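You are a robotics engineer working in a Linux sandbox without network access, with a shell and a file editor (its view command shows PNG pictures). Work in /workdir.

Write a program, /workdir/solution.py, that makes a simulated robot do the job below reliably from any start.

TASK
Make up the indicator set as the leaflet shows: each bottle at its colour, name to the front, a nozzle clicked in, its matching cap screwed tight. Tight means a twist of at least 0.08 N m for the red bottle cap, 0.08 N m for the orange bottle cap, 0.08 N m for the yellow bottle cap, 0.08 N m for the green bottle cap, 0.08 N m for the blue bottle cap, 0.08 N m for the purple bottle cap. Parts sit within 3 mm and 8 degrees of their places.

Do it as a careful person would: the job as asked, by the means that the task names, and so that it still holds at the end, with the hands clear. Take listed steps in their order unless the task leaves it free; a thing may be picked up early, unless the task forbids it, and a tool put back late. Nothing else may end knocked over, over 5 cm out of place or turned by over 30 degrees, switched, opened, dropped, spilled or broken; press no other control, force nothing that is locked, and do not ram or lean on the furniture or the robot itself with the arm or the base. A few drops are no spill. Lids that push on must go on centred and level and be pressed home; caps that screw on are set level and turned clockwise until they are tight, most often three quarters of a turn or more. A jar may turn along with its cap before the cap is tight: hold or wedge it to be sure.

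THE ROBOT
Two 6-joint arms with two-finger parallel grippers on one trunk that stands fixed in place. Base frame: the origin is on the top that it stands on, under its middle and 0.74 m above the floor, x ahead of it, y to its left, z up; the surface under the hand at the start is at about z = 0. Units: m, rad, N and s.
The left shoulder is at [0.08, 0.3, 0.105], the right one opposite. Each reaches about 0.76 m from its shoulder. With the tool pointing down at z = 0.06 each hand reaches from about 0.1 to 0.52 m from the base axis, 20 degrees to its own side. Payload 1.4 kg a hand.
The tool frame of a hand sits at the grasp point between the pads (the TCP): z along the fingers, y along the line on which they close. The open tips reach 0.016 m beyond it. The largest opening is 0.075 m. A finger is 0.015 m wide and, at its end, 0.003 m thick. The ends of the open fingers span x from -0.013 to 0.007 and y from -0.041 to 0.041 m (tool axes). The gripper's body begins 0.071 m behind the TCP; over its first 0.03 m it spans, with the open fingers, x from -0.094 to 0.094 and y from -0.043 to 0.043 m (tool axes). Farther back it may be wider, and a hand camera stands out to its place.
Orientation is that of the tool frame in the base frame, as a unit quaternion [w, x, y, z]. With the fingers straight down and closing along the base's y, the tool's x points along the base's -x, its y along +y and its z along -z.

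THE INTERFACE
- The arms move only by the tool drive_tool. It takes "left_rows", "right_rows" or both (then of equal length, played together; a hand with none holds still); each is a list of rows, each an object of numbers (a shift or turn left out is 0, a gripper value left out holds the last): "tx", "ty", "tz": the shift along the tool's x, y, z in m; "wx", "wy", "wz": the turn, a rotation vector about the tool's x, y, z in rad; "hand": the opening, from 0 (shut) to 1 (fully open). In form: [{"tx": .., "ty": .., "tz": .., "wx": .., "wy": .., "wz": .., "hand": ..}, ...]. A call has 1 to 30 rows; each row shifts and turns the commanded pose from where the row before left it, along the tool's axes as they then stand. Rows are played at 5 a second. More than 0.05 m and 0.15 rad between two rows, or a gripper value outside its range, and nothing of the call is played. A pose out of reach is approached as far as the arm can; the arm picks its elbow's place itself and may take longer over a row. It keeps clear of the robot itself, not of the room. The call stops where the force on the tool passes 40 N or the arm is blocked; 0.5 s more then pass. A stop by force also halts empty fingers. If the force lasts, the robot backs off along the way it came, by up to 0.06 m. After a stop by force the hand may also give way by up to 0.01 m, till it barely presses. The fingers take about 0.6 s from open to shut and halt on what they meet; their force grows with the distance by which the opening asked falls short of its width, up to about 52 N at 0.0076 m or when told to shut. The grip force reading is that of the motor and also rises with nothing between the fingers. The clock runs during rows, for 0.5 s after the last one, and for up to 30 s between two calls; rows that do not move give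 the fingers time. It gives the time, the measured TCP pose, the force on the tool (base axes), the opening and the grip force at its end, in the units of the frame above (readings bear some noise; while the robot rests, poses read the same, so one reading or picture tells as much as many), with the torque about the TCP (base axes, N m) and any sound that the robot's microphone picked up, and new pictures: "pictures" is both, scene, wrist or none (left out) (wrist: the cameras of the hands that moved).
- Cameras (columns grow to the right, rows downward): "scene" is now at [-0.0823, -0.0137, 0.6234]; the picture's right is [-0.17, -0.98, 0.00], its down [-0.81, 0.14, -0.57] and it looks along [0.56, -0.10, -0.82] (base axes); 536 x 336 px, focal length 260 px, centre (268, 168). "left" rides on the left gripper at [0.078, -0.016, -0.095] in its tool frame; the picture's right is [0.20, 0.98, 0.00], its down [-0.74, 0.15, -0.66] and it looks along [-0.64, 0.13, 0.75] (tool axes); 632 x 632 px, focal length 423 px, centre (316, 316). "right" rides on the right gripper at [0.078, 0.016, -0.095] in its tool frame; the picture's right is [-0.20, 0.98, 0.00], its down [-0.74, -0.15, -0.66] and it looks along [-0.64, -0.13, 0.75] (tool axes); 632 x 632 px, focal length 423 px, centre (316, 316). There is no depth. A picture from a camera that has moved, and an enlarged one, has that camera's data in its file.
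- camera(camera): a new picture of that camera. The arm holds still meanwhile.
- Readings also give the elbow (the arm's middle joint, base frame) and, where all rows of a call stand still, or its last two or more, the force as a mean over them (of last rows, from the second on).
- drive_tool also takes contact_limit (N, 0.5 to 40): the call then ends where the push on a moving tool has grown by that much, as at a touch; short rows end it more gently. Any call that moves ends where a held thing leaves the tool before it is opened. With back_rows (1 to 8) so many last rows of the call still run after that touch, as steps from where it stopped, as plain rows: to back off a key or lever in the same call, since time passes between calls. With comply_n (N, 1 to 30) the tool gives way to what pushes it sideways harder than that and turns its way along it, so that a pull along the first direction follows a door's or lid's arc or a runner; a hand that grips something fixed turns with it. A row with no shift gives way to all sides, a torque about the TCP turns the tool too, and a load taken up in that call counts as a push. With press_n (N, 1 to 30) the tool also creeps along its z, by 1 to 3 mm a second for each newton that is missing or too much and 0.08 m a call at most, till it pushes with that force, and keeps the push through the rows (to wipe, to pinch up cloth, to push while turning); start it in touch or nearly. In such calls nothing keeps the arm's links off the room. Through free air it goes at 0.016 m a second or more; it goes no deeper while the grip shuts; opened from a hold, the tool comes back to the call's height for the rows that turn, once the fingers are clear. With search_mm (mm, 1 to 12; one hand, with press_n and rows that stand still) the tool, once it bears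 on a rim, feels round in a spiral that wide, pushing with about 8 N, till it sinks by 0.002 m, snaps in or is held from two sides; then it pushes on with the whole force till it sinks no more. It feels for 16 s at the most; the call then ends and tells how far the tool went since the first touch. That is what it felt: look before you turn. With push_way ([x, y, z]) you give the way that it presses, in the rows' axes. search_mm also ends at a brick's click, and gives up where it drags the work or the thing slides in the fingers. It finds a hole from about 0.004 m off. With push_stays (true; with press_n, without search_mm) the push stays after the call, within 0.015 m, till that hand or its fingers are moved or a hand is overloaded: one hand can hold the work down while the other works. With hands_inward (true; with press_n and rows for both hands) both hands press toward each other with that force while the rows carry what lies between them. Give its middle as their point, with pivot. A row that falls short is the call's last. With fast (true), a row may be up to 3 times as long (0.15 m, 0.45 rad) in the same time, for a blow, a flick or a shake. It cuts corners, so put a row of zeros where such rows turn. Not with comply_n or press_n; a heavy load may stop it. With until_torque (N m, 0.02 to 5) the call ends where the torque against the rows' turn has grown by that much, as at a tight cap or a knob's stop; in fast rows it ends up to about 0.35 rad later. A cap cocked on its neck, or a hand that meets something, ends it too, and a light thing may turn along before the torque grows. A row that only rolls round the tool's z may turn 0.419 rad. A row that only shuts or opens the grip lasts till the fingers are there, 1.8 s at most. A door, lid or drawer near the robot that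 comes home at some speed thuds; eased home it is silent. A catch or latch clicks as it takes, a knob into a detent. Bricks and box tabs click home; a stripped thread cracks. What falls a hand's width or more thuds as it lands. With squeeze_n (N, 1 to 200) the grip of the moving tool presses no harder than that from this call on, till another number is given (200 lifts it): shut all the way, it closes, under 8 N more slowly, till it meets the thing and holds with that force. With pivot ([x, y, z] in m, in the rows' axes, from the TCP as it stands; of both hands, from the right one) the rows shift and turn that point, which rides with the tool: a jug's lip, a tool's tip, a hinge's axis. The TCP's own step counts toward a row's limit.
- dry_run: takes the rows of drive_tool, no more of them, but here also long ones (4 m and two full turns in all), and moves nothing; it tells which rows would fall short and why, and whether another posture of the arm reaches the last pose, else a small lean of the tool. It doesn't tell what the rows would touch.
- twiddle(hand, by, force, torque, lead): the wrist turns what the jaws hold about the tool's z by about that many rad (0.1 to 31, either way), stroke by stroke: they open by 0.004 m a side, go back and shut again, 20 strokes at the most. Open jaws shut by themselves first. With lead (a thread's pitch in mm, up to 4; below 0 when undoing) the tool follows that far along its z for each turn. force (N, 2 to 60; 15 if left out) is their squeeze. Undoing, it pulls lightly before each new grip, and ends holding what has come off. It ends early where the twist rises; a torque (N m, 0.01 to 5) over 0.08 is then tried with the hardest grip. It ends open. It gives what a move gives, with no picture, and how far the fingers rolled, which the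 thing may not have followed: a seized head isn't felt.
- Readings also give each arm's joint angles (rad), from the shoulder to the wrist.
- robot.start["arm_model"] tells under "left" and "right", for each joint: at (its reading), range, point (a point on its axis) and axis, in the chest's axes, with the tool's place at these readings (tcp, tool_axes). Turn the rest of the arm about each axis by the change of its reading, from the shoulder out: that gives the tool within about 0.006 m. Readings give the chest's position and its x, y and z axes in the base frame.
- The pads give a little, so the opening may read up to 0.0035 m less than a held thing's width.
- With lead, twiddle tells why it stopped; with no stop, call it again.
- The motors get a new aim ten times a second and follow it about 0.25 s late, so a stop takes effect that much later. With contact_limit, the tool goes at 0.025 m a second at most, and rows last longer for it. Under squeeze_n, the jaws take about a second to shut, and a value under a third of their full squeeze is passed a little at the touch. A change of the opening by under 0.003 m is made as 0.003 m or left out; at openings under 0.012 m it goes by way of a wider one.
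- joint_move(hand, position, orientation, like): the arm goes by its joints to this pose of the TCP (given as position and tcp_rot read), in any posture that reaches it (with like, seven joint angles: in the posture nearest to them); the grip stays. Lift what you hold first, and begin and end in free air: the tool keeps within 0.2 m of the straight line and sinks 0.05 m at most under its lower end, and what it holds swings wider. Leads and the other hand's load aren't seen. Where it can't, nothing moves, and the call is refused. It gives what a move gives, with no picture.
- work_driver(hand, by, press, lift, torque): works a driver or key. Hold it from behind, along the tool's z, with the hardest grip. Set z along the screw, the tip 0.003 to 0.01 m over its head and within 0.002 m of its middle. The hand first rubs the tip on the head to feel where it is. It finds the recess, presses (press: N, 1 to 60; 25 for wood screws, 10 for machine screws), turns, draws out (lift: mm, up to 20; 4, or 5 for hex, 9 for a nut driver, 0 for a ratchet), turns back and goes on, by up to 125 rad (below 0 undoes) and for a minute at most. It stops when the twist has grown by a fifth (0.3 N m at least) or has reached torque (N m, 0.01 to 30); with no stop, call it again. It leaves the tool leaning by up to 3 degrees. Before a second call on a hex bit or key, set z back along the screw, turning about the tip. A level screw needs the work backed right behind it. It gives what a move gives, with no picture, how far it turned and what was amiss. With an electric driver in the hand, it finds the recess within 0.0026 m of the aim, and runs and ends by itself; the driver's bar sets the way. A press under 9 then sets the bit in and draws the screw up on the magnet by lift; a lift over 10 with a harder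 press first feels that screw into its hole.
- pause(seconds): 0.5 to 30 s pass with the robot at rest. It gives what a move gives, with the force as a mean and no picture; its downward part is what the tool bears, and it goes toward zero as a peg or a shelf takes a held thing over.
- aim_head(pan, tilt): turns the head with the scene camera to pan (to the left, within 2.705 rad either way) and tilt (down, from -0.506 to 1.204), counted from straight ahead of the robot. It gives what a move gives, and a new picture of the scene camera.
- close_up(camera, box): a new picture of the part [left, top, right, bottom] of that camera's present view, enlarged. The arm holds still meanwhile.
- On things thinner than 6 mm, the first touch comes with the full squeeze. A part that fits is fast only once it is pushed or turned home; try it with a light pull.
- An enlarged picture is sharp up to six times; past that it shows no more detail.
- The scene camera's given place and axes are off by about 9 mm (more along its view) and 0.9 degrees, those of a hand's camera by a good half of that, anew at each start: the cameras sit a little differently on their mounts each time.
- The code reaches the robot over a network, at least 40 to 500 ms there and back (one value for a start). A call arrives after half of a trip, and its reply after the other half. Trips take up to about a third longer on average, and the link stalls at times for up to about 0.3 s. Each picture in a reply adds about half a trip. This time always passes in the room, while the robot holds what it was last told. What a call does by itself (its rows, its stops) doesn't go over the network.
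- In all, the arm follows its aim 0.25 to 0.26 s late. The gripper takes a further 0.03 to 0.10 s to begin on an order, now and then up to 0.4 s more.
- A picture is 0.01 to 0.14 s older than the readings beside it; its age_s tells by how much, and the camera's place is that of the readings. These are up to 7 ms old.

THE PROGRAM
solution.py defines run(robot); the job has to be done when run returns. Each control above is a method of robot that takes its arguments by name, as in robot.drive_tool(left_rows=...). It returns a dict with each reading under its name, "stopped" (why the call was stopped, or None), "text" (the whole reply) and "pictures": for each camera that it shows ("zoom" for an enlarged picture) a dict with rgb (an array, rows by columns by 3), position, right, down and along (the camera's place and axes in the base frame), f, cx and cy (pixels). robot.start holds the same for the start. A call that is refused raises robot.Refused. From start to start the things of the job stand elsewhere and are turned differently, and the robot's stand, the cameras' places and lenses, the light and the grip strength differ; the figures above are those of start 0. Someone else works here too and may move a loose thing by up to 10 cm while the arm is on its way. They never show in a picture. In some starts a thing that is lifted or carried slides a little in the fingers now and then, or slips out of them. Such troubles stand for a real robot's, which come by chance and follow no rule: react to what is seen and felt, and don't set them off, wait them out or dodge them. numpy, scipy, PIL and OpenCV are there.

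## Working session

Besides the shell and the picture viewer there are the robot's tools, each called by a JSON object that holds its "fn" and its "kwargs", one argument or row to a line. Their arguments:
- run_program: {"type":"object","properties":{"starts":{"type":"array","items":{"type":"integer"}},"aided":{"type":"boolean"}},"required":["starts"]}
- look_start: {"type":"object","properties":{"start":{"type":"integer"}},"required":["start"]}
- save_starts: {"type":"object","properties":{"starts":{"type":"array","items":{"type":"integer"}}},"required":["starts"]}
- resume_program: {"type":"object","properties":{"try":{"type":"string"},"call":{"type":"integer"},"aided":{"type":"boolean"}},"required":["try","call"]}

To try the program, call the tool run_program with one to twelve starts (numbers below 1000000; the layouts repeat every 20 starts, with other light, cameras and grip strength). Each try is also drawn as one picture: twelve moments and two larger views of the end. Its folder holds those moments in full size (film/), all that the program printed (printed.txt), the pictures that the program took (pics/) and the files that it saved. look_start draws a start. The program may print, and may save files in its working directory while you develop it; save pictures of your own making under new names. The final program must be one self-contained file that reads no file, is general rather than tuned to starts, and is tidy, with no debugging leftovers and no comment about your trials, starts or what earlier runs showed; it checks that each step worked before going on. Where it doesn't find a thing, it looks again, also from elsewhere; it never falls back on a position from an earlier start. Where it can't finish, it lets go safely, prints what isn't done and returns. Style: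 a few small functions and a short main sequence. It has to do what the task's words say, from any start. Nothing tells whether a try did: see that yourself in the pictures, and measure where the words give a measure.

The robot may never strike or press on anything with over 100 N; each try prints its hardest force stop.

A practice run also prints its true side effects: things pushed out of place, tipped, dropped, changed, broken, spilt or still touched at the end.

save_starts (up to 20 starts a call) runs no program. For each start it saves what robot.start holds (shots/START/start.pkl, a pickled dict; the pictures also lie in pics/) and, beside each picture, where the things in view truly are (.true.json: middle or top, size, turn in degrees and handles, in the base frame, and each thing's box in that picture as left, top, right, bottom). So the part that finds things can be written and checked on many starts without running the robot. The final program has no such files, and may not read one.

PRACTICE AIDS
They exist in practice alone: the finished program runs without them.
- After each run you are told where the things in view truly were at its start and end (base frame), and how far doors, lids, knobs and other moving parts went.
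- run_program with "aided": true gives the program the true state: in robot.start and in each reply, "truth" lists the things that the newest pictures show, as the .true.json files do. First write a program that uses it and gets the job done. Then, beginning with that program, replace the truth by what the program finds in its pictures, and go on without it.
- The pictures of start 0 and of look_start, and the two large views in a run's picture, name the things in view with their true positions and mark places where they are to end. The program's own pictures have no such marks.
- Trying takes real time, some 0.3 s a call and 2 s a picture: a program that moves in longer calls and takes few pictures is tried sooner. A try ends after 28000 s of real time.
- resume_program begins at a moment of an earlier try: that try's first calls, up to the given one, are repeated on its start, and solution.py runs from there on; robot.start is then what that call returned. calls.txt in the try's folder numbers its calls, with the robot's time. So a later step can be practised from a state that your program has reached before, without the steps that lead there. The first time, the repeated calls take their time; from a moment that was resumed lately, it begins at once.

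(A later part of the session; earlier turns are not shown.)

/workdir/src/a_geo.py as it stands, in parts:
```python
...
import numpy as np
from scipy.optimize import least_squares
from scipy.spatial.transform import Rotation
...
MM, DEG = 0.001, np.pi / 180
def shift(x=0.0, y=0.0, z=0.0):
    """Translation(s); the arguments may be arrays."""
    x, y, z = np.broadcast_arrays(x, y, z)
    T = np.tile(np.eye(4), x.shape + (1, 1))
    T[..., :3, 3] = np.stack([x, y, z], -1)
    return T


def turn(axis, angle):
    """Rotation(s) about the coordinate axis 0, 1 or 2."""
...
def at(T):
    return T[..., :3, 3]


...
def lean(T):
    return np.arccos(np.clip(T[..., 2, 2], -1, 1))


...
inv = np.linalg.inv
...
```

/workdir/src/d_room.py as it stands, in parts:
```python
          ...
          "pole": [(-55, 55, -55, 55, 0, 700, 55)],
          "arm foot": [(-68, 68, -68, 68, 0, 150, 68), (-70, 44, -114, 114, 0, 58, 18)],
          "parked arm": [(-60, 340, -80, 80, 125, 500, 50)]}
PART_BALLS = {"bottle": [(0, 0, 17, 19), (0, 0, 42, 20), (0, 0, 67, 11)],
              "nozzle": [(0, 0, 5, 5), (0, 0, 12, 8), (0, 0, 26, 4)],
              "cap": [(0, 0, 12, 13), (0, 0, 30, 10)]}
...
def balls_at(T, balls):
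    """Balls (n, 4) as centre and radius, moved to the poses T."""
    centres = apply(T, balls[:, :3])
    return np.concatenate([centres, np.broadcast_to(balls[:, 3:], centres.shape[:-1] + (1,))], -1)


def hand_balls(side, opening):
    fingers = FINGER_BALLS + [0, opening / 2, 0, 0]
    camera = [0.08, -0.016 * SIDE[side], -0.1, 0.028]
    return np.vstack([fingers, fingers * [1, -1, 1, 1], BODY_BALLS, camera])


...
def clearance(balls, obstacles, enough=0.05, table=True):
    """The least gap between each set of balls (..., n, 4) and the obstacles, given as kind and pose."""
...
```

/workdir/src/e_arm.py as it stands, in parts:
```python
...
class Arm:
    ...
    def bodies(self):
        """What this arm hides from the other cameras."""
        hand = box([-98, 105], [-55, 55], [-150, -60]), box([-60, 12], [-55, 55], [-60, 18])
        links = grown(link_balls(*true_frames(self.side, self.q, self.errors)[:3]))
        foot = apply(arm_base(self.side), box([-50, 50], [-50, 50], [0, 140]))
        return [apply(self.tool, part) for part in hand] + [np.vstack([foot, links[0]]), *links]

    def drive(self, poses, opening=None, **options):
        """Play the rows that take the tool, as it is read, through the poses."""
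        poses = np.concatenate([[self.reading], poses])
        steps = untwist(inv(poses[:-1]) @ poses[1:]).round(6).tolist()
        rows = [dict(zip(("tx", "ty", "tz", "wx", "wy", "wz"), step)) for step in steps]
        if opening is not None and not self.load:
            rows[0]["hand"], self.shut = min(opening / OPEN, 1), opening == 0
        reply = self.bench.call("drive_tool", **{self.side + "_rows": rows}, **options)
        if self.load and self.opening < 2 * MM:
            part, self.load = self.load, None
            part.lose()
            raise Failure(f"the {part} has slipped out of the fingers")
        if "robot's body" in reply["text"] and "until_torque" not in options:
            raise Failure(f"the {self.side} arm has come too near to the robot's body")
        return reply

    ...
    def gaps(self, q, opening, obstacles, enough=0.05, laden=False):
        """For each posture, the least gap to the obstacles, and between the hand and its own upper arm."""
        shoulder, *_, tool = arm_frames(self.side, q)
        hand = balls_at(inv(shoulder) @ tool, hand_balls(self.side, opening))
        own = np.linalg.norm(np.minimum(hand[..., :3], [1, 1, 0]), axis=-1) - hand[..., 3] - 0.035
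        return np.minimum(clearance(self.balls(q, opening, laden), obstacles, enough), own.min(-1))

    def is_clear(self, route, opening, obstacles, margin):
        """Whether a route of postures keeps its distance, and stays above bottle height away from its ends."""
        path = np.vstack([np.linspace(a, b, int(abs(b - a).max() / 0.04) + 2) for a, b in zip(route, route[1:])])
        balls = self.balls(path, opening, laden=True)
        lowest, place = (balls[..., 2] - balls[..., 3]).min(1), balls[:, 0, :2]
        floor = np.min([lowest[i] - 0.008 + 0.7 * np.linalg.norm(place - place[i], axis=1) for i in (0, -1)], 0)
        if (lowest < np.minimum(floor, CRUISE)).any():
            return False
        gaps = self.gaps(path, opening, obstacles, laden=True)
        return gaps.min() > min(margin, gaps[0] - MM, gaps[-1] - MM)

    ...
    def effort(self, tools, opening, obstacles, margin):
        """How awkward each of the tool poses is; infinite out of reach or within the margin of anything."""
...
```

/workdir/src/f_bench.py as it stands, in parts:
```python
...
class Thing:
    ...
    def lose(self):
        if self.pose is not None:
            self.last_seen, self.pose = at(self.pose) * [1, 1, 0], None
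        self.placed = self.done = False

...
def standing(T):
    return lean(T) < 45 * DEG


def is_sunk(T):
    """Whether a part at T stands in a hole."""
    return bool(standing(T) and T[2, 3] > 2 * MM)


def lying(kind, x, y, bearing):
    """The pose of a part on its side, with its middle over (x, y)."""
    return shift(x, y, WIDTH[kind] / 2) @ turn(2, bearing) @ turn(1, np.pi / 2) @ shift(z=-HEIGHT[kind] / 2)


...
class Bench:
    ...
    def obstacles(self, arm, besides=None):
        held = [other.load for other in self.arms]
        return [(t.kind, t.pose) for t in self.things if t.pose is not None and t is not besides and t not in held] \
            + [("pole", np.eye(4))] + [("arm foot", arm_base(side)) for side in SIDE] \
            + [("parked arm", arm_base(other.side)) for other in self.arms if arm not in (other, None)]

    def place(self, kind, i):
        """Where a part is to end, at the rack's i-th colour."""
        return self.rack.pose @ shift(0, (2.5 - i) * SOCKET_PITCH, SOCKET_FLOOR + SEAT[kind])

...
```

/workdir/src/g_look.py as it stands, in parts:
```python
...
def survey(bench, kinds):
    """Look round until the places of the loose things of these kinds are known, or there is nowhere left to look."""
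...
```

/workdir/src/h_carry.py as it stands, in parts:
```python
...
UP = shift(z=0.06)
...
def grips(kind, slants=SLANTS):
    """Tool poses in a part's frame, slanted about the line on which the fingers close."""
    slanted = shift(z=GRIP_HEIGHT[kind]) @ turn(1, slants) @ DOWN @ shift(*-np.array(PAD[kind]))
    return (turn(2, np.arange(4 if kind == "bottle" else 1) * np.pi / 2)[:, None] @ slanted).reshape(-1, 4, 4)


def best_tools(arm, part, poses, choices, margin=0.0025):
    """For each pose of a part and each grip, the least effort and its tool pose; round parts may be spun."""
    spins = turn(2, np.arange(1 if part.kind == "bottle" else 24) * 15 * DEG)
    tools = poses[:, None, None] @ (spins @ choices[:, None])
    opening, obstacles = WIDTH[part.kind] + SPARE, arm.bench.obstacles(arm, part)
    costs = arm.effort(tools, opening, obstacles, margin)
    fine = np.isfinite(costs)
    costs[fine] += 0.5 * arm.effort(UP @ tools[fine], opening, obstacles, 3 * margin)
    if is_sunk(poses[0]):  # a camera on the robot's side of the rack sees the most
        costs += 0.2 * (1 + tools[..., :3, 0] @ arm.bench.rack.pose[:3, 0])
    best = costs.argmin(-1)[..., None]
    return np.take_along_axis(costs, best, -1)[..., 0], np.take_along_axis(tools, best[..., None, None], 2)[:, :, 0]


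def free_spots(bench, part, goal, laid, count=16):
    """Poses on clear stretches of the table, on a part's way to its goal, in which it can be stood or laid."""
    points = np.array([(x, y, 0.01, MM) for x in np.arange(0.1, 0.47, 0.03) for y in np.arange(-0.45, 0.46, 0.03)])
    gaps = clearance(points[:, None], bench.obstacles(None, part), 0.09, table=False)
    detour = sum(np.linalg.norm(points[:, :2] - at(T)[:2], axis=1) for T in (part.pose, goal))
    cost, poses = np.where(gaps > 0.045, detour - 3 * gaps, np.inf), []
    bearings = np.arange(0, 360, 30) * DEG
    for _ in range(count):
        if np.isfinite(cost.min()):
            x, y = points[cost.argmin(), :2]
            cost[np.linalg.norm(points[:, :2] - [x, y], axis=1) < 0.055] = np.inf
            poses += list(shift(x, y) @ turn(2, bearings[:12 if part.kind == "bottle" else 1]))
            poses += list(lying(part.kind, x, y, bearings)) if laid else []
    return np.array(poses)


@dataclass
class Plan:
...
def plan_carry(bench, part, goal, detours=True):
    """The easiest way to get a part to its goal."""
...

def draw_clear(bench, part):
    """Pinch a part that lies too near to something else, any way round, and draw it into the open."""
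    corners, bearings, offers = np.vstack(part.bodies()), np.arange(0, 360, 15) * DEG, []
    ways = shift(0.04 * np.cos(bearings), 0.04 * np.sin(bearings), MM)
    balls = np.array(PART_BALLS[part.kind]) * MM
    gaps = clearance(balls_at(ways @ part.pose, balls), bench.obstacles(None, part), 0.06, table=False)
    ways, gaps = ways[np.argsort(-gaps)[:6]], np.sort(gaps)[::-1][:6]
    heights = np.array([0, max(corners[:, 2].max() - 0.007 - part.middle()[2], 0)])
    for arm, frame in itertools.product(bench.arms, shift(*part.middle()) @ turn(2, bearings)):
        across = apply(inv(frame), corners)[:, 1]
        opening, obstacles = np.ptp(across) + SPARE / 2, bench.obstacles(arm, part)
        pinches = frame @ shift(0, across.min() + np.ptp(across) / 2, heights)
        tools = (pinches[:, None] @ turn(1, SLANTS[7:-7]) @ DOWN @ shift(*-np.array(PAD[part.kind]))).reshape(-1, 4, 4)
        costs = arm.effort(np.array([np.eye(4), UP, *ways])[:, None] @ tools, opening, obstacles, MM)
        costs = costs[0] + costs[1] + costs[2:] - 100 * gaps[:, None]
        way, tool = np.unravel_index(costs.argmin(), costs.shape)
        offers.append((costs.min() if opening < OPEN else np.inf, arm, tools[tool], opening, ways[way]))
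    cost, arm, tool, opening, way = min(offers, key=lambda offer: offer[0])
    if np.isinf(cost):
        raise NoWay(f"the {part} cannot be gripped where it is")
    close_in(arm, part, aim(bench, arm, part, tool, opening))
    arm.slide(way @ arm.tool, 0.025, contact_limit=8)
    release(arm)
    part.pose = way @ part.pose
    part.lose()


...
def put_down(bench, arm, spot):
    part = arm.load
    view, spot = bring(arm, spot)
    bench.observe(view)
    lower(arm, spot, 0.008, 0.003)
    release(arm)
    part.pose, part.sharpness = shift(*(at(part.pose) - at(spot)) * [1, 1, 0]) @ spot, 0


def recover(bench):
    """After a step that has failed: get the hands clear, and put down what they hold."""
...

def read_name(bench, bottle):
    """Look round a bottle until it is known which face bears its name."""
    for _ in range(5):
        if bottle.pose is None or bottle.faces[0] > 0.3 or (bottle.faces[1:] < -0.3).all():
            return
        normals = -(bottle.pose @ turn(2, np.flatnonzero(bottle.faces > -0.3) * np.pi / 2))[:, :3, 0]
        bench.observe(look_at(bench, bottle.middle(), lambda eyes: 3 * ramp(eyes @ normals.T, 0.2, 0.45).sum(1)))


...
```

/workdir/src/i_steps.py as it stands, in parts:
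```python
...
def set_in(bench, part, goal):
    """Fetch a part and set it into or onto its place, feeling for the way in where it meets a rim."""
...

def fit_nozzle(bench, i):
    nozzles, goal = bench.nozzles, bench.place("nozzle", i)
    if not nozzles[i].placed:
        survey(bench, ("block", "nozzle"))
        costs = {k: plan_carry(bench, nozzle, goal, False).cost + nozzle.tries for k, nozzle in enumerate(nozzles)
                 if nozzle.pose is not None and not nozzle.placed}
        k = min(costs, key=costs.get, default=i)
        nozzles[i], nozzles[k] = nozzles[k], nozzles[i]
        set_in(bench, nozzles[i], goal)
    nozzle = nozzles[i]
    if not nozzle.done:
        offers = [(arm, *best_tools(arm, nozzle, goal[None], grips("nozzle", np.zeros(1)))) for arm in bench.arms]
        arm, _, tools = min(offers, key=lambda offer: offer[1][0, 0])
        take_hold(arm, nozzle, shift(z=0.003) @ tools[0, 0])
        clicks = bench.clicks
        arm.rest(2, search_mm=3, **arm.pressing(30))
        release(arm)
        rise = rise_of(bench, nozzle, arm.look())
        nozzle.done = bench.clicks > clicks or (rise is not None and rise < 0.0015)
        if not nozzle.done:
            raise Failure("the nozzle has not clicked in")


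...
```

```bash
cd /workdir && cat > dev/ed.py <<'E'
def sub(p,a,b):
    p='/workdir/src/'+p; s=open(p).read(); assert s.count(a)==1,(p,a,s.count(a)); open(p,'w').write(s.replace(a,b))
def between(p,a,b,new):
    "replace from the start of a up to the start of b"
    p='/workdir/src/'+p; s=open(p).read(); assert s.count(a)==1,(p,a,s.count(a)); i=s.index(a); j=s.index(b,i+1) if b else len(s); open(p,'w').write(s[:i]+new+s[j:])
E
python3 - <<'E'
exec(open('/workdir/dev/ed.py').read())
sub('d_room.py','''"arm foot": [(-68, 68, -68, 68, 0, 150, 68), (-70, 44, -114, 114, 0, 58, 18)],''','''"arm foot": [(-45, 45, -45, 45, 0, 140, 45), (-48, 48, -112, 112, 0, 38, 0)],''')
between('e_arm.py','''        hand = balls_at(inv(shoulder) @ tool''','''    def is_clear''','''        hand = balls_at(inv(shoulder) @ tool, hand_balls(self.side, opening + 0.024))
        own = np.minimum(np.linalg.norm(np.minimum(hand[..., :3], [1, 1, 0]), axis=-1) - 0.02,
                         np.linalg.norm(hand[..., :3], axis=-1) - 0.034) - hand[..., 3]
        return np.minimum(clearance(self.balls(q, opening, laden), obstacles, enough), own.min(-1))

''')
between('h_carry.py','''    bearings = np.arange(0, 360, 30) * DEG
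''','''@dataclass''','''    turns = turn(2, np.arange(0, 360, 30) * DEG)
    attitudes = list(turns if part.kind == "bottle" else turns[:1])
    if laid:  # let go with a lean, a part rocks back onto its foot
        attitudes += list(turns @ lying(part.kind, 0, 0, 0)) + list(shift(z=0.002) @ turns @ turn(1, 15 * DEG))
    for _ in range(count):
        if np.isfinite(cost.min()):
            x, y = points[cost.argmin(), :2]
            cost[np.linalg.norm(points[:, :2] - [x, y], axis=1) < 0.055] = np.inf
            poses += list(shift(x, y) @ attitudes)
    return np.array(poses)


''')
sub('h_carry.py','''    if is_sunk(poses[0]):  # a camera''','''    if poses[0, 2, 3] > 0.004 and standing(poses[0]):  # a camera''') if False else None
between('h_carry.py','''def draw_clear''','''    heights = np.array''','''def ways_out(bench, part, count=8):
    """Shifts over the table after which a part is easier to grip, each with its half way, and their costs."""
    bearing, length = np.reshape(np.meshgrid(np.arange(0, 360, 15) * DEG, [0.03, 0.06, 0.09]), (2, -1))
    ways = np.array([shift(k * length * np.cos(bearing), k * length * np.sin(bearing), MM) for k in (0.2, 0.6, 1)])
    balls = balls_at(np.concatenate([np.eye(4)[None], *ways]) @ part.pose, np.array(PART_BALLS[part.kind]) * MM)
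    gaps = clearance(balls, bench.obstacles(None, part), 0.06, table=False)
    now, gaps = gaps[0], gaps[1:].reshape(3, -1)
    efforts = [best_tools(arm, part, ways[-1] @ part.pose, grips(part.kind))[0].min(1) for arm in bench.arms]
    costs = np.minimum(np.min(efforts, 0), 5) - 30 * gaps[-1] + 5 * length + 300 * np.maximum(now - gaps, 0).max(0)
    best = np.argsort(costs)[:count]
    return ways[1:, best], costs[best]


def draw_clear(bench, part):
    """Pinch a part that lies too near to something else, any way round, and draw it into the open."""
    corners, bearings, offers = np.vstack(part.bodies()), np.arange(0, 360, 15) * DEG, []
    ways, worth = ways_out(bench, part)
''')
sub('h_carry.py','''        costs = arm.effort(np.array([np.eye(4), UP, *ways])[:, None] @ tools, opening, obstacles, MM)
        costs = costs[0] + costs[1] + costs[2:] - 100 * gaps[:, None]
''','''        costs = arm.effort(np.array([tools, UP @ tools]), opening, obstacles, MM).sum(0) + 2 * worth[:, None]
        if np.isfinite(costs.min()):
            costs += arm.effort(ways[:, :, None] @ tools, opening, obstacles, MM).mean(0)
''')
sub('h_carry.py',"opening, ways[way]))","opening, ways[-1, way]))")
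sub('h_carry.py','''    part.pose, part.sharpness = shift(*(at(part.pose) - at(spot)) * [1, 1, 0]) @ spot, 0
''','''    part.pose, part.sharpness = shift(*(at(part.pose) - at(spot)) * [1, 1, 0]) @ spot, 0
    if abs(np.sin(2 * lean(spot))) > 0.1:
        part.lose()
''')
sub('h_carry.py','''                part.lose()


def read_name''','''

def read_name''')
between('i_steps.py','''def fit_nozzle''','''    nozzle = nozzles[i]''','''def share_out_nozzles(bench):
    """Give each open bottle a nozzle, so that lying ones go where a slanted hand can put them in."""
    def cost(nozzle, goal):
        if nozzle.pose is None:
            return 20
        if standing(nozzle.pose):
            return min(plan_carry(bench, nozzle, goal, False).cost, 6)
        slanted = grips("nozzle", np.array([-60, -55, -50, 50, 55, 60]) * DEG)
        return min(8, *(best_tools(arm, nozzle, goal[None], slanted)[0].min() for arm in bench.arms))

    wanted = [i for i, nozzle in enumerate(bench.nozzles) if not nozzle.placed]
    loose = [bench.nozzles[i] for i in wanted]
    costs = [[cost(nozzle, bench.place("nozzle", i)) - 0.1 * i * nozzle.tries for nozzle in loose] for i in wanted]
    for i, k in zip(wanted, linear_sum_assignment(costs)[1]):
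        bench.nozzles[i] = loose[k]


def fit_nozzle(bench, i):
    nozzles, goal = bench.nozzles, bench.place("nozzle", i)
    if not nozzles[i].placed:
        survey(bench, ("block", "nozzle"))
        share_out_nozzles(bench)
        set_in(bench, nozzles[i], goal)
''')
sub('a_geo.py','import least_squares','import least_squares, linear_sum_assignment')
E
(python3 dev/fake.py 0 1 2 3 4 5 6 7 8 9 > /tmp/f1.txt 2>&1 &  python3 dev/fake.py 10 11 12 13 14 15 16 17 18 19 > /tmp/f2.txt 2>&1; wait; cat /tmp/f1.txt /tmp/f2.txt | uniq | cut -c1-420)
```

```text
0 | rL0>0+ oR10>10+ yL20>20+ gL0>0+ gR0>0+ bL40>40+ bR0>0+ pR10>10+ | nR10>10 nR0>0 nR0>0 nR0>0 nR0>0 nR10>10 | rR0>0/R24s10 oR0>0/R31s0 yR20>20/R31s0 gR0>0- gR35>55/R26s0 bR0>0/R21s10 pR30>60/R20s10 t 1017 calls 493 cpu 18 
1 | rL30>30+ oL0>0+ yL10>10+ gL10>10+ bL0>0+ bR0>0+ pL0>0+ pR0>0+ | nL10>10 nL10>10 nL10>10 nR10>10 nR10>10 nR20>20- nR35>55 | rR20>20/L25s10 oR10>10/L21s10 yR20>20/R22s10 gR0>0/R26s10 bR0>0/R31s0 pR0>0/R31s0 t 1025 calls 501 cpu 20 
2 | rL20>20+ oL0>0+ yL10>10+ gL10>10+ bL0>0+ bR0>0+ pL0>0+ pR0>0+ | nL10>10 nL10>10 nR10>10 draw nR0>0- nR30>60 nR0>0 nR0>0 | rR0>0- rR35>55/L25s10 oR10>10/L22s10 yR0>0/R23s10 gR0>0/R25s10 bR0>0/R31s0 pR0>0/R31s0 t 1065 calls 525 cpu 25 
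3 | rL0>0+ oL0>0+ yL10>10+ gL20>20+ bL20>20+ bR0>0+ pR30>30+ | nR40>50 nR10>10 nR10>10 nR0>0 nR0>0 nR0>0 | rR10>10/L23s10 oR40>50/R23s20 yR0>0/R25s10 gR10>10/R31s0 bR40>50/R31s0 pR0>0/R31s0 t 991 calls 479 cpu 18 
4 | rL10>10+ oL0>0+ yL0>0+ gL10>10+ bL0>0+ bR0>0+ pL0>0+ pR0>0+ | nL15>15- nL35>55 nL10>10 nR10>10 nR10>10 nR0>0- nR30>60 nR0>0 | rR20>20/L25s10 oR10>10/L21s10 yR35>55/R23s10 gR0>0/R26s10 bR30>60/R31s0 pR0>0/R31s0 t 1051 calls 514 cpu 16 
5 | rL10>10+ oL0>0+ yL0>0+ gL10>10+ bL10>10+ pL0>0+ pR0>0+ | nL10>10 nL10>10 nL10>10 nR10>10 nR10>10 draw nR40>50 | rR30>30/L31s0 oR15>15- oR30>60/L25s10 yR10>10/L21s10 gR0>0/R23s10 bR0>0/R31s0 pR35>55/R31s0 t 1026 calls 496 cpu 22 
6 | rL10>10+ oL0>0+ yL10>10+ gL10>10+ bL0>0+ bR0>0+ pL0>0+ pR0>0+ | nL0>0 nL10>10 nR10>10 nR0>0- nR35>55 nR0>0 nR0>0 | rR20>20/L25s10 oR10>10/L22s10 yR0>0/R23s10 gR0>0/R26s10 bR0>0/R31s0 pR35>55/R31s0 t 1024 calls 503 cpu 20 
7 | rL10>10+ oL0>0+ yL0>0+ gL10>10+ bL0>0+ bR0>0+ pL0>0+ pR0>0+ | nL40>50 nL10>10 nR10>10 nR0>0 nR0>0 nR0>0 | rR40>50/L25s10 oR10>10/L22s10 yR0>0/R23s10 gR10>10/R26s10 bR0>0/R31s0 pR0>0/R31s0 t 998 calls 488 cpu 18 
8 | rL20>20+ oL0>0+ yL0>0+ gL10>10+ bL0>0+ bR0>0+ pL0>0+ pR0>0+ | nR0>0- nL40>50 nL10>10 nR10>10 nR0>0 nR0>0 nR0>0 | rR20>20/L25s10 oR10>10/L22s10 yR0>0/R22s10 gR0>0/R26s10 bR0>0/R31s0 pR0>0/R31s0 t 1023 calls 503 cpu 20 
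9 | rL10>10+ oL0>0+ yL10>10+ gL20>20+ bL0>0+ bR0>0+ pR10>10+ | nL10>10 nR10>10 nR10>10 nR10>10 nR10>10 nR10>10 | rR0>0- rR35>55/L23s10 oR0>0/R22s10 yR35>55/R25s10 gR0>0/R31s0 bR0>0- bR30>60/R31s0 pR0>0/R31s0 t 1017 calls 498 cpu 19 
10 | rL10>10+ oL0>0+ yL10>10+ gL20>20+ bL0>0+ bR0>0+ pL0>0+ pR0>0+ | nR0>0- nR30>60 draw nL0>0- nL35>55 nR0>0 nR0>0 nR0>0 nR10>10 | rR10>10/L25s10 oR10>10/R25s10 draw yR0>0/R31s0 gR40>50/R31s0 bR0>0- bR35>55/R24s0 pR0>0/R21s10 t 1102 calls 534 cpu 26 
11 | rL0>0+ oL0>0+ yL0>0+ gL0>0+ gL0>0+ bL10>10+ pL0>0+ pR0>0+ | nL0>0 nL10>10 nL10>10 nR10>10 nR0>0 nR0>0 | rR40>35+ rR5>20/L31s0 oR0>0- oR35>55/L31s0 yR0>0- yR35>55/L24s10 gR0>0/R25s10 bR0>0/R31s0 pR0>0/R31s0 t 1067 calls 517 cpu 22 
12 | rL0>0+ oL0>0+ yL0>0+ gL10>10+ bL0>0+ bR0>0+ pL0>0+ pR0>0+ | nL10>10 nL10>10 nR10>10 nR0>0 nR0>0 nR0>0 | rR20>20/L31s0 oR10>10/L25s10 yR0>0/R25s10 gR0>0/R31s0 bR0>0/R31s0 pR0>0/R23s10 t 991 calls 479 cpu 10 
13 | rL0>0+ oL0>0+ yL10>10+ gL10>10+ bL0>0+ bR0>0+ pL0>0+ pR0>0+ | nL0>0- nL35>55 nL10>10 nR10>10 nR0>0 nR0>0 nR0>0 | rR20>20/L25s10 oR10>10/L22s10 yR35>55/R23s10 gR0>0- gR35>55/R26s10 bR0>0/R31s0 pR0>0/R31s0 t 1052 calls 514 cpu 17 
14 | rL10>10+ oL0>0+ yL0>0+ gL10>10+ bL0>0+ bR0>0+ pL0>0+ pR0>0+ | nR0>0- nR30>60 nL10>10 nR10>10 nR10>10 nR0>0 nR0>0 | rR20>20/L25s10 oR10>10/L22s10 yR0>0/R23s10 gR30>60/R25s10 bR0>0/R31s0 pR0>0/R31s0 t 1023 calls 507 cpu 14 
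15 | rL10>10+ oL0>0+ yL0>0+ gL10>10+ bL20>20+ pL0>0+ pR0>0+ | nL0>0 nL10>10 nL30>60 nR10>10 nR10>10 nR0>0 | rR20>20- rR35>55/L31s0 oR20>20/L25s10 yR10>10/L21s10 gR0>0- gR35>55/R23s10 bR0>0/R26s10 pR0>0/R31s0 t 1015 calls 502 cpu 20 
Trouble at blue: the blue cap cannot be got to its place.
Trouble at purple: there is no room to turn the purple cap.
Trouble at blue: the blue cap cannot be got to its place.
Trouble at purple: there is no room to turn the purple cap.
16 | rL10>10+ oL0>0+ yL0>0+ gL10>10+ gR0>0+ bL20>20+ bR0>0+ pR10>10+ | nL0>0 nR0>0 nR0>0 nR0>0 nR10>10 nR10>10 | rR10>10/L31s0 oR0>0/R31s0 yR0>0/R31s0 gR0>0- gR35>55/R25s0 draw draw draw draw draw pR10>10 draw draw draw draw draw draw draw bR40>50/R18s10 t 1085 calls 549 cpu 57 UNDONE
17 | rL0>0+ oL0>0+ yL10>10+ gL10>10+ bL0>0+ bR0>0+ pL0>0+ pR0>0+ | nL0>0- nL35>55 nR0>0 nR0>0 nR0>0 nR0>0 nR10>10 | rR40>36+ rR5>10/L25s10 oR0>0/R25s10 yR15>15- yR30>60/R31s0 gR0>0/R31s0 bR35>55/R26s0 pR0>0/R21s10 t 1073 calls 518 cpu 23 
18 | rL0>0+ oL0>0+ yL0>0+ gL0>0+ bL0>0+ pL10>10+ | nL0>0 nL0>0 nL0>0 nL10>10 nR10>10 nL40>50 | rR0>0+ rL0>0/L28s0 oR20>20/L31s0 yR40>35+ yR5>10/L31s0 gR0>0/L23s10 bR0>0/R26s10 pR0>0/R31s0 t 996 calls 479 cpu 16 
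19 | rL0>0+ oL0>0+ yL0>0+ gL10>10+ bL0>0+ bR0>0+ pL0>0+ pR0>0+ | nL40>50 draw nR0>0- nR30>60 nR10>10 nR0>0 nR0>0 nR0>0 | rR20>20/L31s0 oR0>0- oR35>55/L25s10 yR40>35+ yR5>10/R25s10 gR0>0/R31s0 bR0>0/R31s0 pR0>0/R23s10 t 1089 calls 528 cpu 20 
```

```bash
cd /workdir && ls && wc -l src/*.py && cat dev/build.sh && ls runs | tail -5
```

```text
__pycache__
dev
pics
runs
shots
solution.py
src
start0
  127 src/a_geo.py
   75 src/b_shapes.py
  257 src/c_vision.py
   62 src/d_room.py
  250 src/e_arm.py
  256 src/f_bench.py
  138 src/g_look.py
  253 src/h_carry.py
  187 src/i_steps.py
   13 src/z_main.py
 1618 total
#!/bin/sh
# build.sh [experiment file]
cd /workdir; cat src/*.py dev/hooks.py $1 > solution.py; python3 -m py_compile solution.py && wc -l solution.py
018_start25
019_start21
020_start25
021_start25
022_start21
```

```bash
cd /workdir && cat src/a_geo.py src/b_shapes.py src/d_room.py
```

```text
"""Make up the indicator set: bottles into the rack, nozzles into the bottles, caps screwed on.

Poses are 4x4 matrices in the base frame. A part's frame has its origin under its middle and z along
its axis; a bottle's name faces its -x. The parts' outlines are fitted to the camera pictures, the arms
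are calibrated on the rack, and every grip and every fitting is checked before the next step.
"""
import copy
import itertools
from contextlib import suppress
from dataclasses import dataclass, field

import cv2
import numpy as np
from scipy.optimize import least_squares, linear_sum_assignment
from scipy.spatial.transform import Rotation

# ---------------------------------------------------------------- geometry

X, Y, Z = np.eye(3)
MM, DEG = 0.001, np.pi / 180


def shift(x=0.0, y=0.0, z=0.0):
    """Translation(s); the arguments may be arrays."""
    x, y, z = np.broadcast_arrays(x, y, z)
    T = np.tile(np.eye(4), x.shape + (1, 1))
    T[..., :3, 3] = np.stack([x, y, z], -1)
    return T


def turn(axis, angle):
    """Rotation(s) about the coordinate axis 0, 1 or 2."""
    T = np.tile(np.eye(4), np.shape(angle) + (1, 1))
    i, j = (axis + 1) % 3, (axis + 2) % 3
    T[..., i, i] = T[..., j, j] = np.cos(angle)
    T[..., j, i], T[..., i, j] = np.sin(angle), -np.sin(angle)
    return T


def twist(d):
    """The pose of a shift d[:3] with a rotation vector d[3:]."""
    T = shift(*d[:3])
    T[:3, :3] = cv2.Rodrigues(np.array(d[3:6], float))[0]
    return T


def untwist(T):
    return np.concatenate([T[..., :3, 3], Rotation.from_matrix(T[..., :3, :3]).as_rotvec()], -1)


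def apply(T, points):
    return points @ np.swapaxes(T[..., :3, :3], -1, -2) + T[..., None, :3, 3]


def unit(v):
    return v / (np.linalg.norm(v, axis=-1, keepdims=True) + 1e-12)


def ramp(value, low, high):
    return np.clip((value - low) / (high - low), 0, 1)


def at(T):
    return T[..., :3, 3]


def apart(A, B):
    return np.linalg.norm(at(A) - at(B), axis=-1)


def lean(T):
    return np.arccos(np.clip(T[..., 2, 2], -1, 1))


def heading(v):
    return np.arctan2(v[..., 1], v[..., 0])


inv = np.linalg.inv
DOWN = turn(1, np.pi)

# ---------------------------------------------------------------- arm kinematics

SIDE = {"left": 1, "right": -1}
UPPER_ARM, FOREARM, FOREARM_BEND, WRIST = 0.264, 0.2522, 0.2404, 0.074
SHOULDER, HAND = shift(0.02, 0, 0.105), shift(0.044, 0, 0.1663)
JOINT_LOW = np.array([-1.9, -1.2, 0.3, -1.535, -1.3, -2.059])
JOINT_HIGH = np.array([1.9, 1.9, 3.0, 1.535, 1.3, 2.059])


def arm_base(side):
    return shift(0.06, 0.3 * SIDE[side])


def arm_frames(side, q):
    """Frames of shoulder, elbow, wrist, hand and TCP for joint angles q (..., 6)."""
    shoulder = arm_base(side) @ turn(2, q[..., 0]) @ SHOULDER @ turn(1, q[..., 1])
    elbow = shoulder @ shift(z=UPPER_ARM) @ turn(1, q[..., 2] - FOREARM_BEND)
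    wrist = elbow @ shift(z=FOREARM) @ turn(1, q[..., 3] + FOREARM_BEND)
    hand = wrist @ shift(z=WRIST) @ turn(0, q[..., 4]) @ turn(2, q[..., 5])
    return shoulder, elbow, wrist, hand, hand @ HAND


def forward(side, q):
    return arm_frames(side, q)[-1]


def inverse(side, T):
    """Joint angles for TCP poses; NaN out of reach."""
    hand = inv(arm_base(side)) @ T @ inv(HAND)
    yaw = heading(at(hand))
    hand = inv(SHOULDER) @ turn(2, -yaw) @ hand
    pitch = np.arctan2(hand[..., 0, 2], hand[..., 2, 2]) % (2 * np.pi)
    swing = -np.arcsin(np.clip(hand[..., 1, 2], -1, 1))
    roll = heading((turn(0, -swing) @ turn(1, -pitch) @ hand)[..., :3, 0])
    r, z = hand[..., 0, 3] - WRIST * np.sin(pitch), hand[..., 2, 3] - WRIST * np.cos(pitch)
    cosine = (r * r + z * z - UPPER_ARM ** 2 - FOREARM ** 2) / (2 * UPPER_ARM * FOREARM)
    bend = np.arccos(np.where(abs(cosine) < 1, cosine, np.nan))
    upper = np.arctan2(r, z) - np.arctan2(FOREARM * np.sin(bend), UPPER_ARM + FOREARM * cosine)
    elbow = bend + FOREARM_BEND
    return np.stack([yaw, upper, elbow, pitch - upper - elbow, swing, roll], -1)


def joint_room(q):
    """The angle left to the nearest joint limit."""
    return np.nan_to_num(np.minimum(q - JOINT_LOW, JOINT_HIGH - q).min(-1), nan=-1)


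# ---------------------------------------------------------------- the things' shapes

COLOURS = ["red", "orange", "yellow", "green", "blue", "purple"]
HUES = {"red": (1, 9), "orange": (21, 8), "yellow": (46, 10), "green": (142, 28), "blue": (221, 16),
        "purple": (277, 22), "amber": (20, 12), "wood": (30, 8)}  # hue and its spread, degrees
RACK_TOP, SOCKET_FLOOR, SOCKET_PITCH = 0.022, 0.005, 0.058
BLOCK_TOP, HOLE_PITCH = 0.016, 0.045
BOTTLE_TOP, STEM = 0.076, 0.008
WIDTH = {"bottle": 0.032, "nozzle": 0.015, "cap": 0.025}
HEIGHT = {"bottle": BOTTLE_TOP, "nozzle": 0.031, "cap": 0.040}
SEAT = {"bottle": 0, "nozzle": BOTTLE_TOP - STEM, "cap": 0.064}  # a part's height in the set, over the socket's floor
LEAFLET_LEAN = turn(1, 26 * DEG)


@dataclass
class Piece:
    """A convex piece of a thing, told from its surroundings by one feature of the picture."""
    corners: np.ndarray
    feature: str
    normal: np.ndarray = None  # a flat piece shows only from this side
    weight: float = 1.0
    rim: str = None  # the feature to go by where the piece's edge is that of the whole thing


def rings(*profile):
    a = np.linspace(0, 2 * np.pi, 40, endpoint=False)
    return np.vstack([np.c_[r * np.cos(a), r * np.sin(a), 0 * a + z] for r, z in profile]) * MM


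def squares(*profile):
    """Squares with rounded corners, from (half width, corner radius, height) in mm."""
    a = np.repeat(np.arange(4), 5) * np.pi / 2
    b = a + np.tile(np.linspace(0, np.pi / 2, 5), 4)
    corner = np.sqrt(2) * np.c_[np.cos(a + np.pi / 4), np.sin(a + np.pi / 4)]
    return np.vstack([np.c_[corner * (h - r) + r * np.c_[np.cos(b), np.sin(b)], 0 * a + z]
                      for h, r, z in profile]) * MM


def box(xs, ys, zs):
    return np.array(list(itertools.product(xs, ys, zs))) * MM


def shape(kind, colour=None):
    if kind == "bottle":
        rim = colour + "|amber"
        return [Piece(squares((15.5, 5, 0), (15.5, 5, 17.3)), "amber", None, 0.4, rim),
                Piece(squares((16, 5, 17.3), (16, 5, 52)), colour + " sleeve", None, 1, rim),
                Piece(squares((15.8, 5, 52), (15.6, 5, 54.7), (8, 8, 63)), "amber", None, 0.4, rim),
                Piece(rings((8.8, 63), (8.8, 76)), "amber", None, 0.9, rim)]
    if kind == "cap":
        return [Piece(rings((12.6, 0), (12.6, 21.7), (7.1, 40)), colour)]
    if kind == "nozzle":
        return [Piece(rings(*profile), colour or "light")
                for profile in ([(5.4, 0), (5.6, 8)], [(7.5, 8), (7.5, 16)], [(4.3, 16), (1.6, 30.5)])]
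    if kind == "block":
        return [Piece(box([-20, 20], [-135, 135], [0, 16]), "wood")]
    if kind == "leaflet":
        return [Piece(box([0], [-210, 210], [0, 297]), "paper", -X)]
    top = [RACK_TOP / MM]
    tags = [Piece(box([-44, -24], (2.5 - i) * SOCKET_PITCH / MM + np.array([-20, 20]), top), c, Z)
            for i, c in enumerate(COLOURS)]
    return tags + [Piece(box([-48, 26], [-178, 178], top), "light", Z, 0.5)]


FINGER_EDGE = np.array([[-39.8, 0, -30], [-17.2, 0, 2.8], [-5.4, 0, 16], [5.2, 0, 16], [6.2, 2.4, 15.9],
                        [7.4, 6.6, -12.8], [8.5, 16.7, -40]]) * MM


def finger_pieces(opening):
    """Both fingers in the tool frame, each as its tip and its root."""
    tip = np.vstack([FINGER_EDGE[1:6], np.array([[-27.9, 0, -12.8], [7.4, 0, -12.8]]) * MM])
    root = np.vstack([tip[-3:], np.array([[-63.9, 0, -65], [9.5, 26, -65], [9.5, 0, -65]]) * MM])
    return [Piece((part + Y * opening / 2) * [1, s, 1], "dark") for s in (1, -1) for part in (tip, root)]



# ---------------------------------------------------------------- the room that things and arms take

# Upright prisms as x range, y range, z range and corner radius in mm. The tops that the fingers work on
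# lie a little low. The rack is screwed to the middle of its bench, so it also carries the bench's bounds.
PRISMS = {"bottle": [(-16, 16, -16, 16, 0, 58, 5), (-9, 9, -9, 9, 0, 70, 9)],
          "nozzle": [(-8, 8, -8, 8, 0, 16, 8), (-4, 4, -4, 4, 0, 31, 4)],
          "cap": [(-13, 13, -13, 13, 0, 27, 13), (-11, 11, -11, 11, 0, 40, 11)],
          "block": [(-20, 20, -135, 135, 0, 11, 0)],
          "leaflet": [(-12, 150, -220, 220, -100, 305, 0)],
          "rack": [(-48, 26, -190, 190, 0, 21, 0), (-999, 999, 575, 999, 0, 999, 0),
                   (-999, 999, -999, -640, 0, 999, 0), (450, 999, -999, 999, 0, 999, 0)],
          "pole": [(-55, 55, -55, 55, 0, 700, 55)],
          "arm foot": [(-45, 45, -45, 45, 0, 140, 45), (-48, 48, -112, 112, 0, 38, 0)],
          "parked arm": [(-60, 340, -80, 80, 125, 500, 50)]}
PART_BALLS = {"bottle": [(0, 0, 17, 19), (0, 0, 42, 20), (0, 0, 67, 11)],
              "nozzle": [(0, 0, 5, 5), (0, 0, 12, 8), (0, 0, 26, 4)],
              "cap": [(0, 0, 12, 13), (0, 0, 30, 10)]}
FINGER_BALLS = np.array([(x, r, z, r) for z, r, low, n in [(14.7, 1.3, -5, 2), (5, 2, -13, 3), (-6, 3, -20, 3),
                                                           (-18, 4.5, -27, 4), (-32, 7.5, -34, 4), (-52, 12, -43, 3)]
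                         for x in np.linspace(low, 6 - z / 20 - r, n)]) * MM
BODY_BALLS = np.array([(x, y, -86, 19) for x in (-80, -50, -20, 5) for y in (-33, 0, 33)]
                      + [(-86, y, -62, 13) for y in (-32, -11, 11, 32)] + [(-62, y, -60, 13) for y in (-32, 32)]
                      + [(40, 0, -118, 25), (-44, 0, -130, 42), (-44, 0, -170, 42)]) * MM


def balls_at(T, balls):
    """Balls (n, 4) as centre and radius, moved to the poses T."""
    centres = apply(T, balls[:, :3])
    return np.concatenate([centres, np.broadcast_to(balls[:, 3:], centres.shape[:-1] + (1,))], -1)


def hand_balls(side, opening):
    fingers = FINGER_BALLS + [0, opening / 2, 0, 0]
    camera = [0.08, -0.016 * SIDE[side], -0.1, 0.028]
    return np.vstack([fingers, fingers * [1, -1, 1, 1], BODY_BALLS, camera])


def link_balls(shoulder, elbow, wrist):
    upper = [(0, 0, 0.185, 0.045), (0, 0, UPPER_ARM, 0.06)]
    fore = [(0, 0, z, 0.042) for z in (0.08, 0.14, 0.2)]
    joints = [(0, 0, 0, 0.045), (-0.033, 0, 0.065, 0.04), (0.02, 0, 0.065, 0.04)]
    return np.concatenate([balls_at(frame, np.array(balls))
                           for frame, balls in ((shoulder, upper), (elbow, fore), (wrist, joints))], -2)


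def clearance(balls, obstacles, enough=0.05, table=True):
    """The least gap between each set of balls (..., n, 4) and the obstacles, given as kind and pose."""
    flat = balls.reshape(-1, 4)
    gaps = np.minimum(flat[:, 2] - flat[:, 3] + (3 * MM if table else enough), enough)
    low, high = (np.ascontiguousarray((flat[:, :3] + s * (flat[:, 3:] + enough)).T) for s in (-1, 1))
    for kind, pose in obstacles:
        for prism in PRISMS[kind]:
            ends = apply(pose, box(prism[0:2], prism[2:4], prism[4:6]))
            near = np.flatnonzero(((low < ends.max(0)[:, None]) & (high > ends.min(0)[:, None])).all(0))
            bounds, corner = np.reshape(prism[:6], (3, 2)) * MM, prism[6] * MM
            out = abs(apply(inv(pose), flat[near, :3]) - bounds.mean(1)) - np.ptp(bounds, axis=1) / 2
            aside = np.linalg.norm(np.maximum(out[:, :2] + corner, 0), axis=1) - corner
            gap = np.hypot(np.maximum(aside, 0), np.maximum(out[:, 2], 0)) - flat[near, 3]
            gaps[near] = np.minimum(gaps[near], gap)
    return gaps.reshape(balls.shape[:-1]).min(-1)
```

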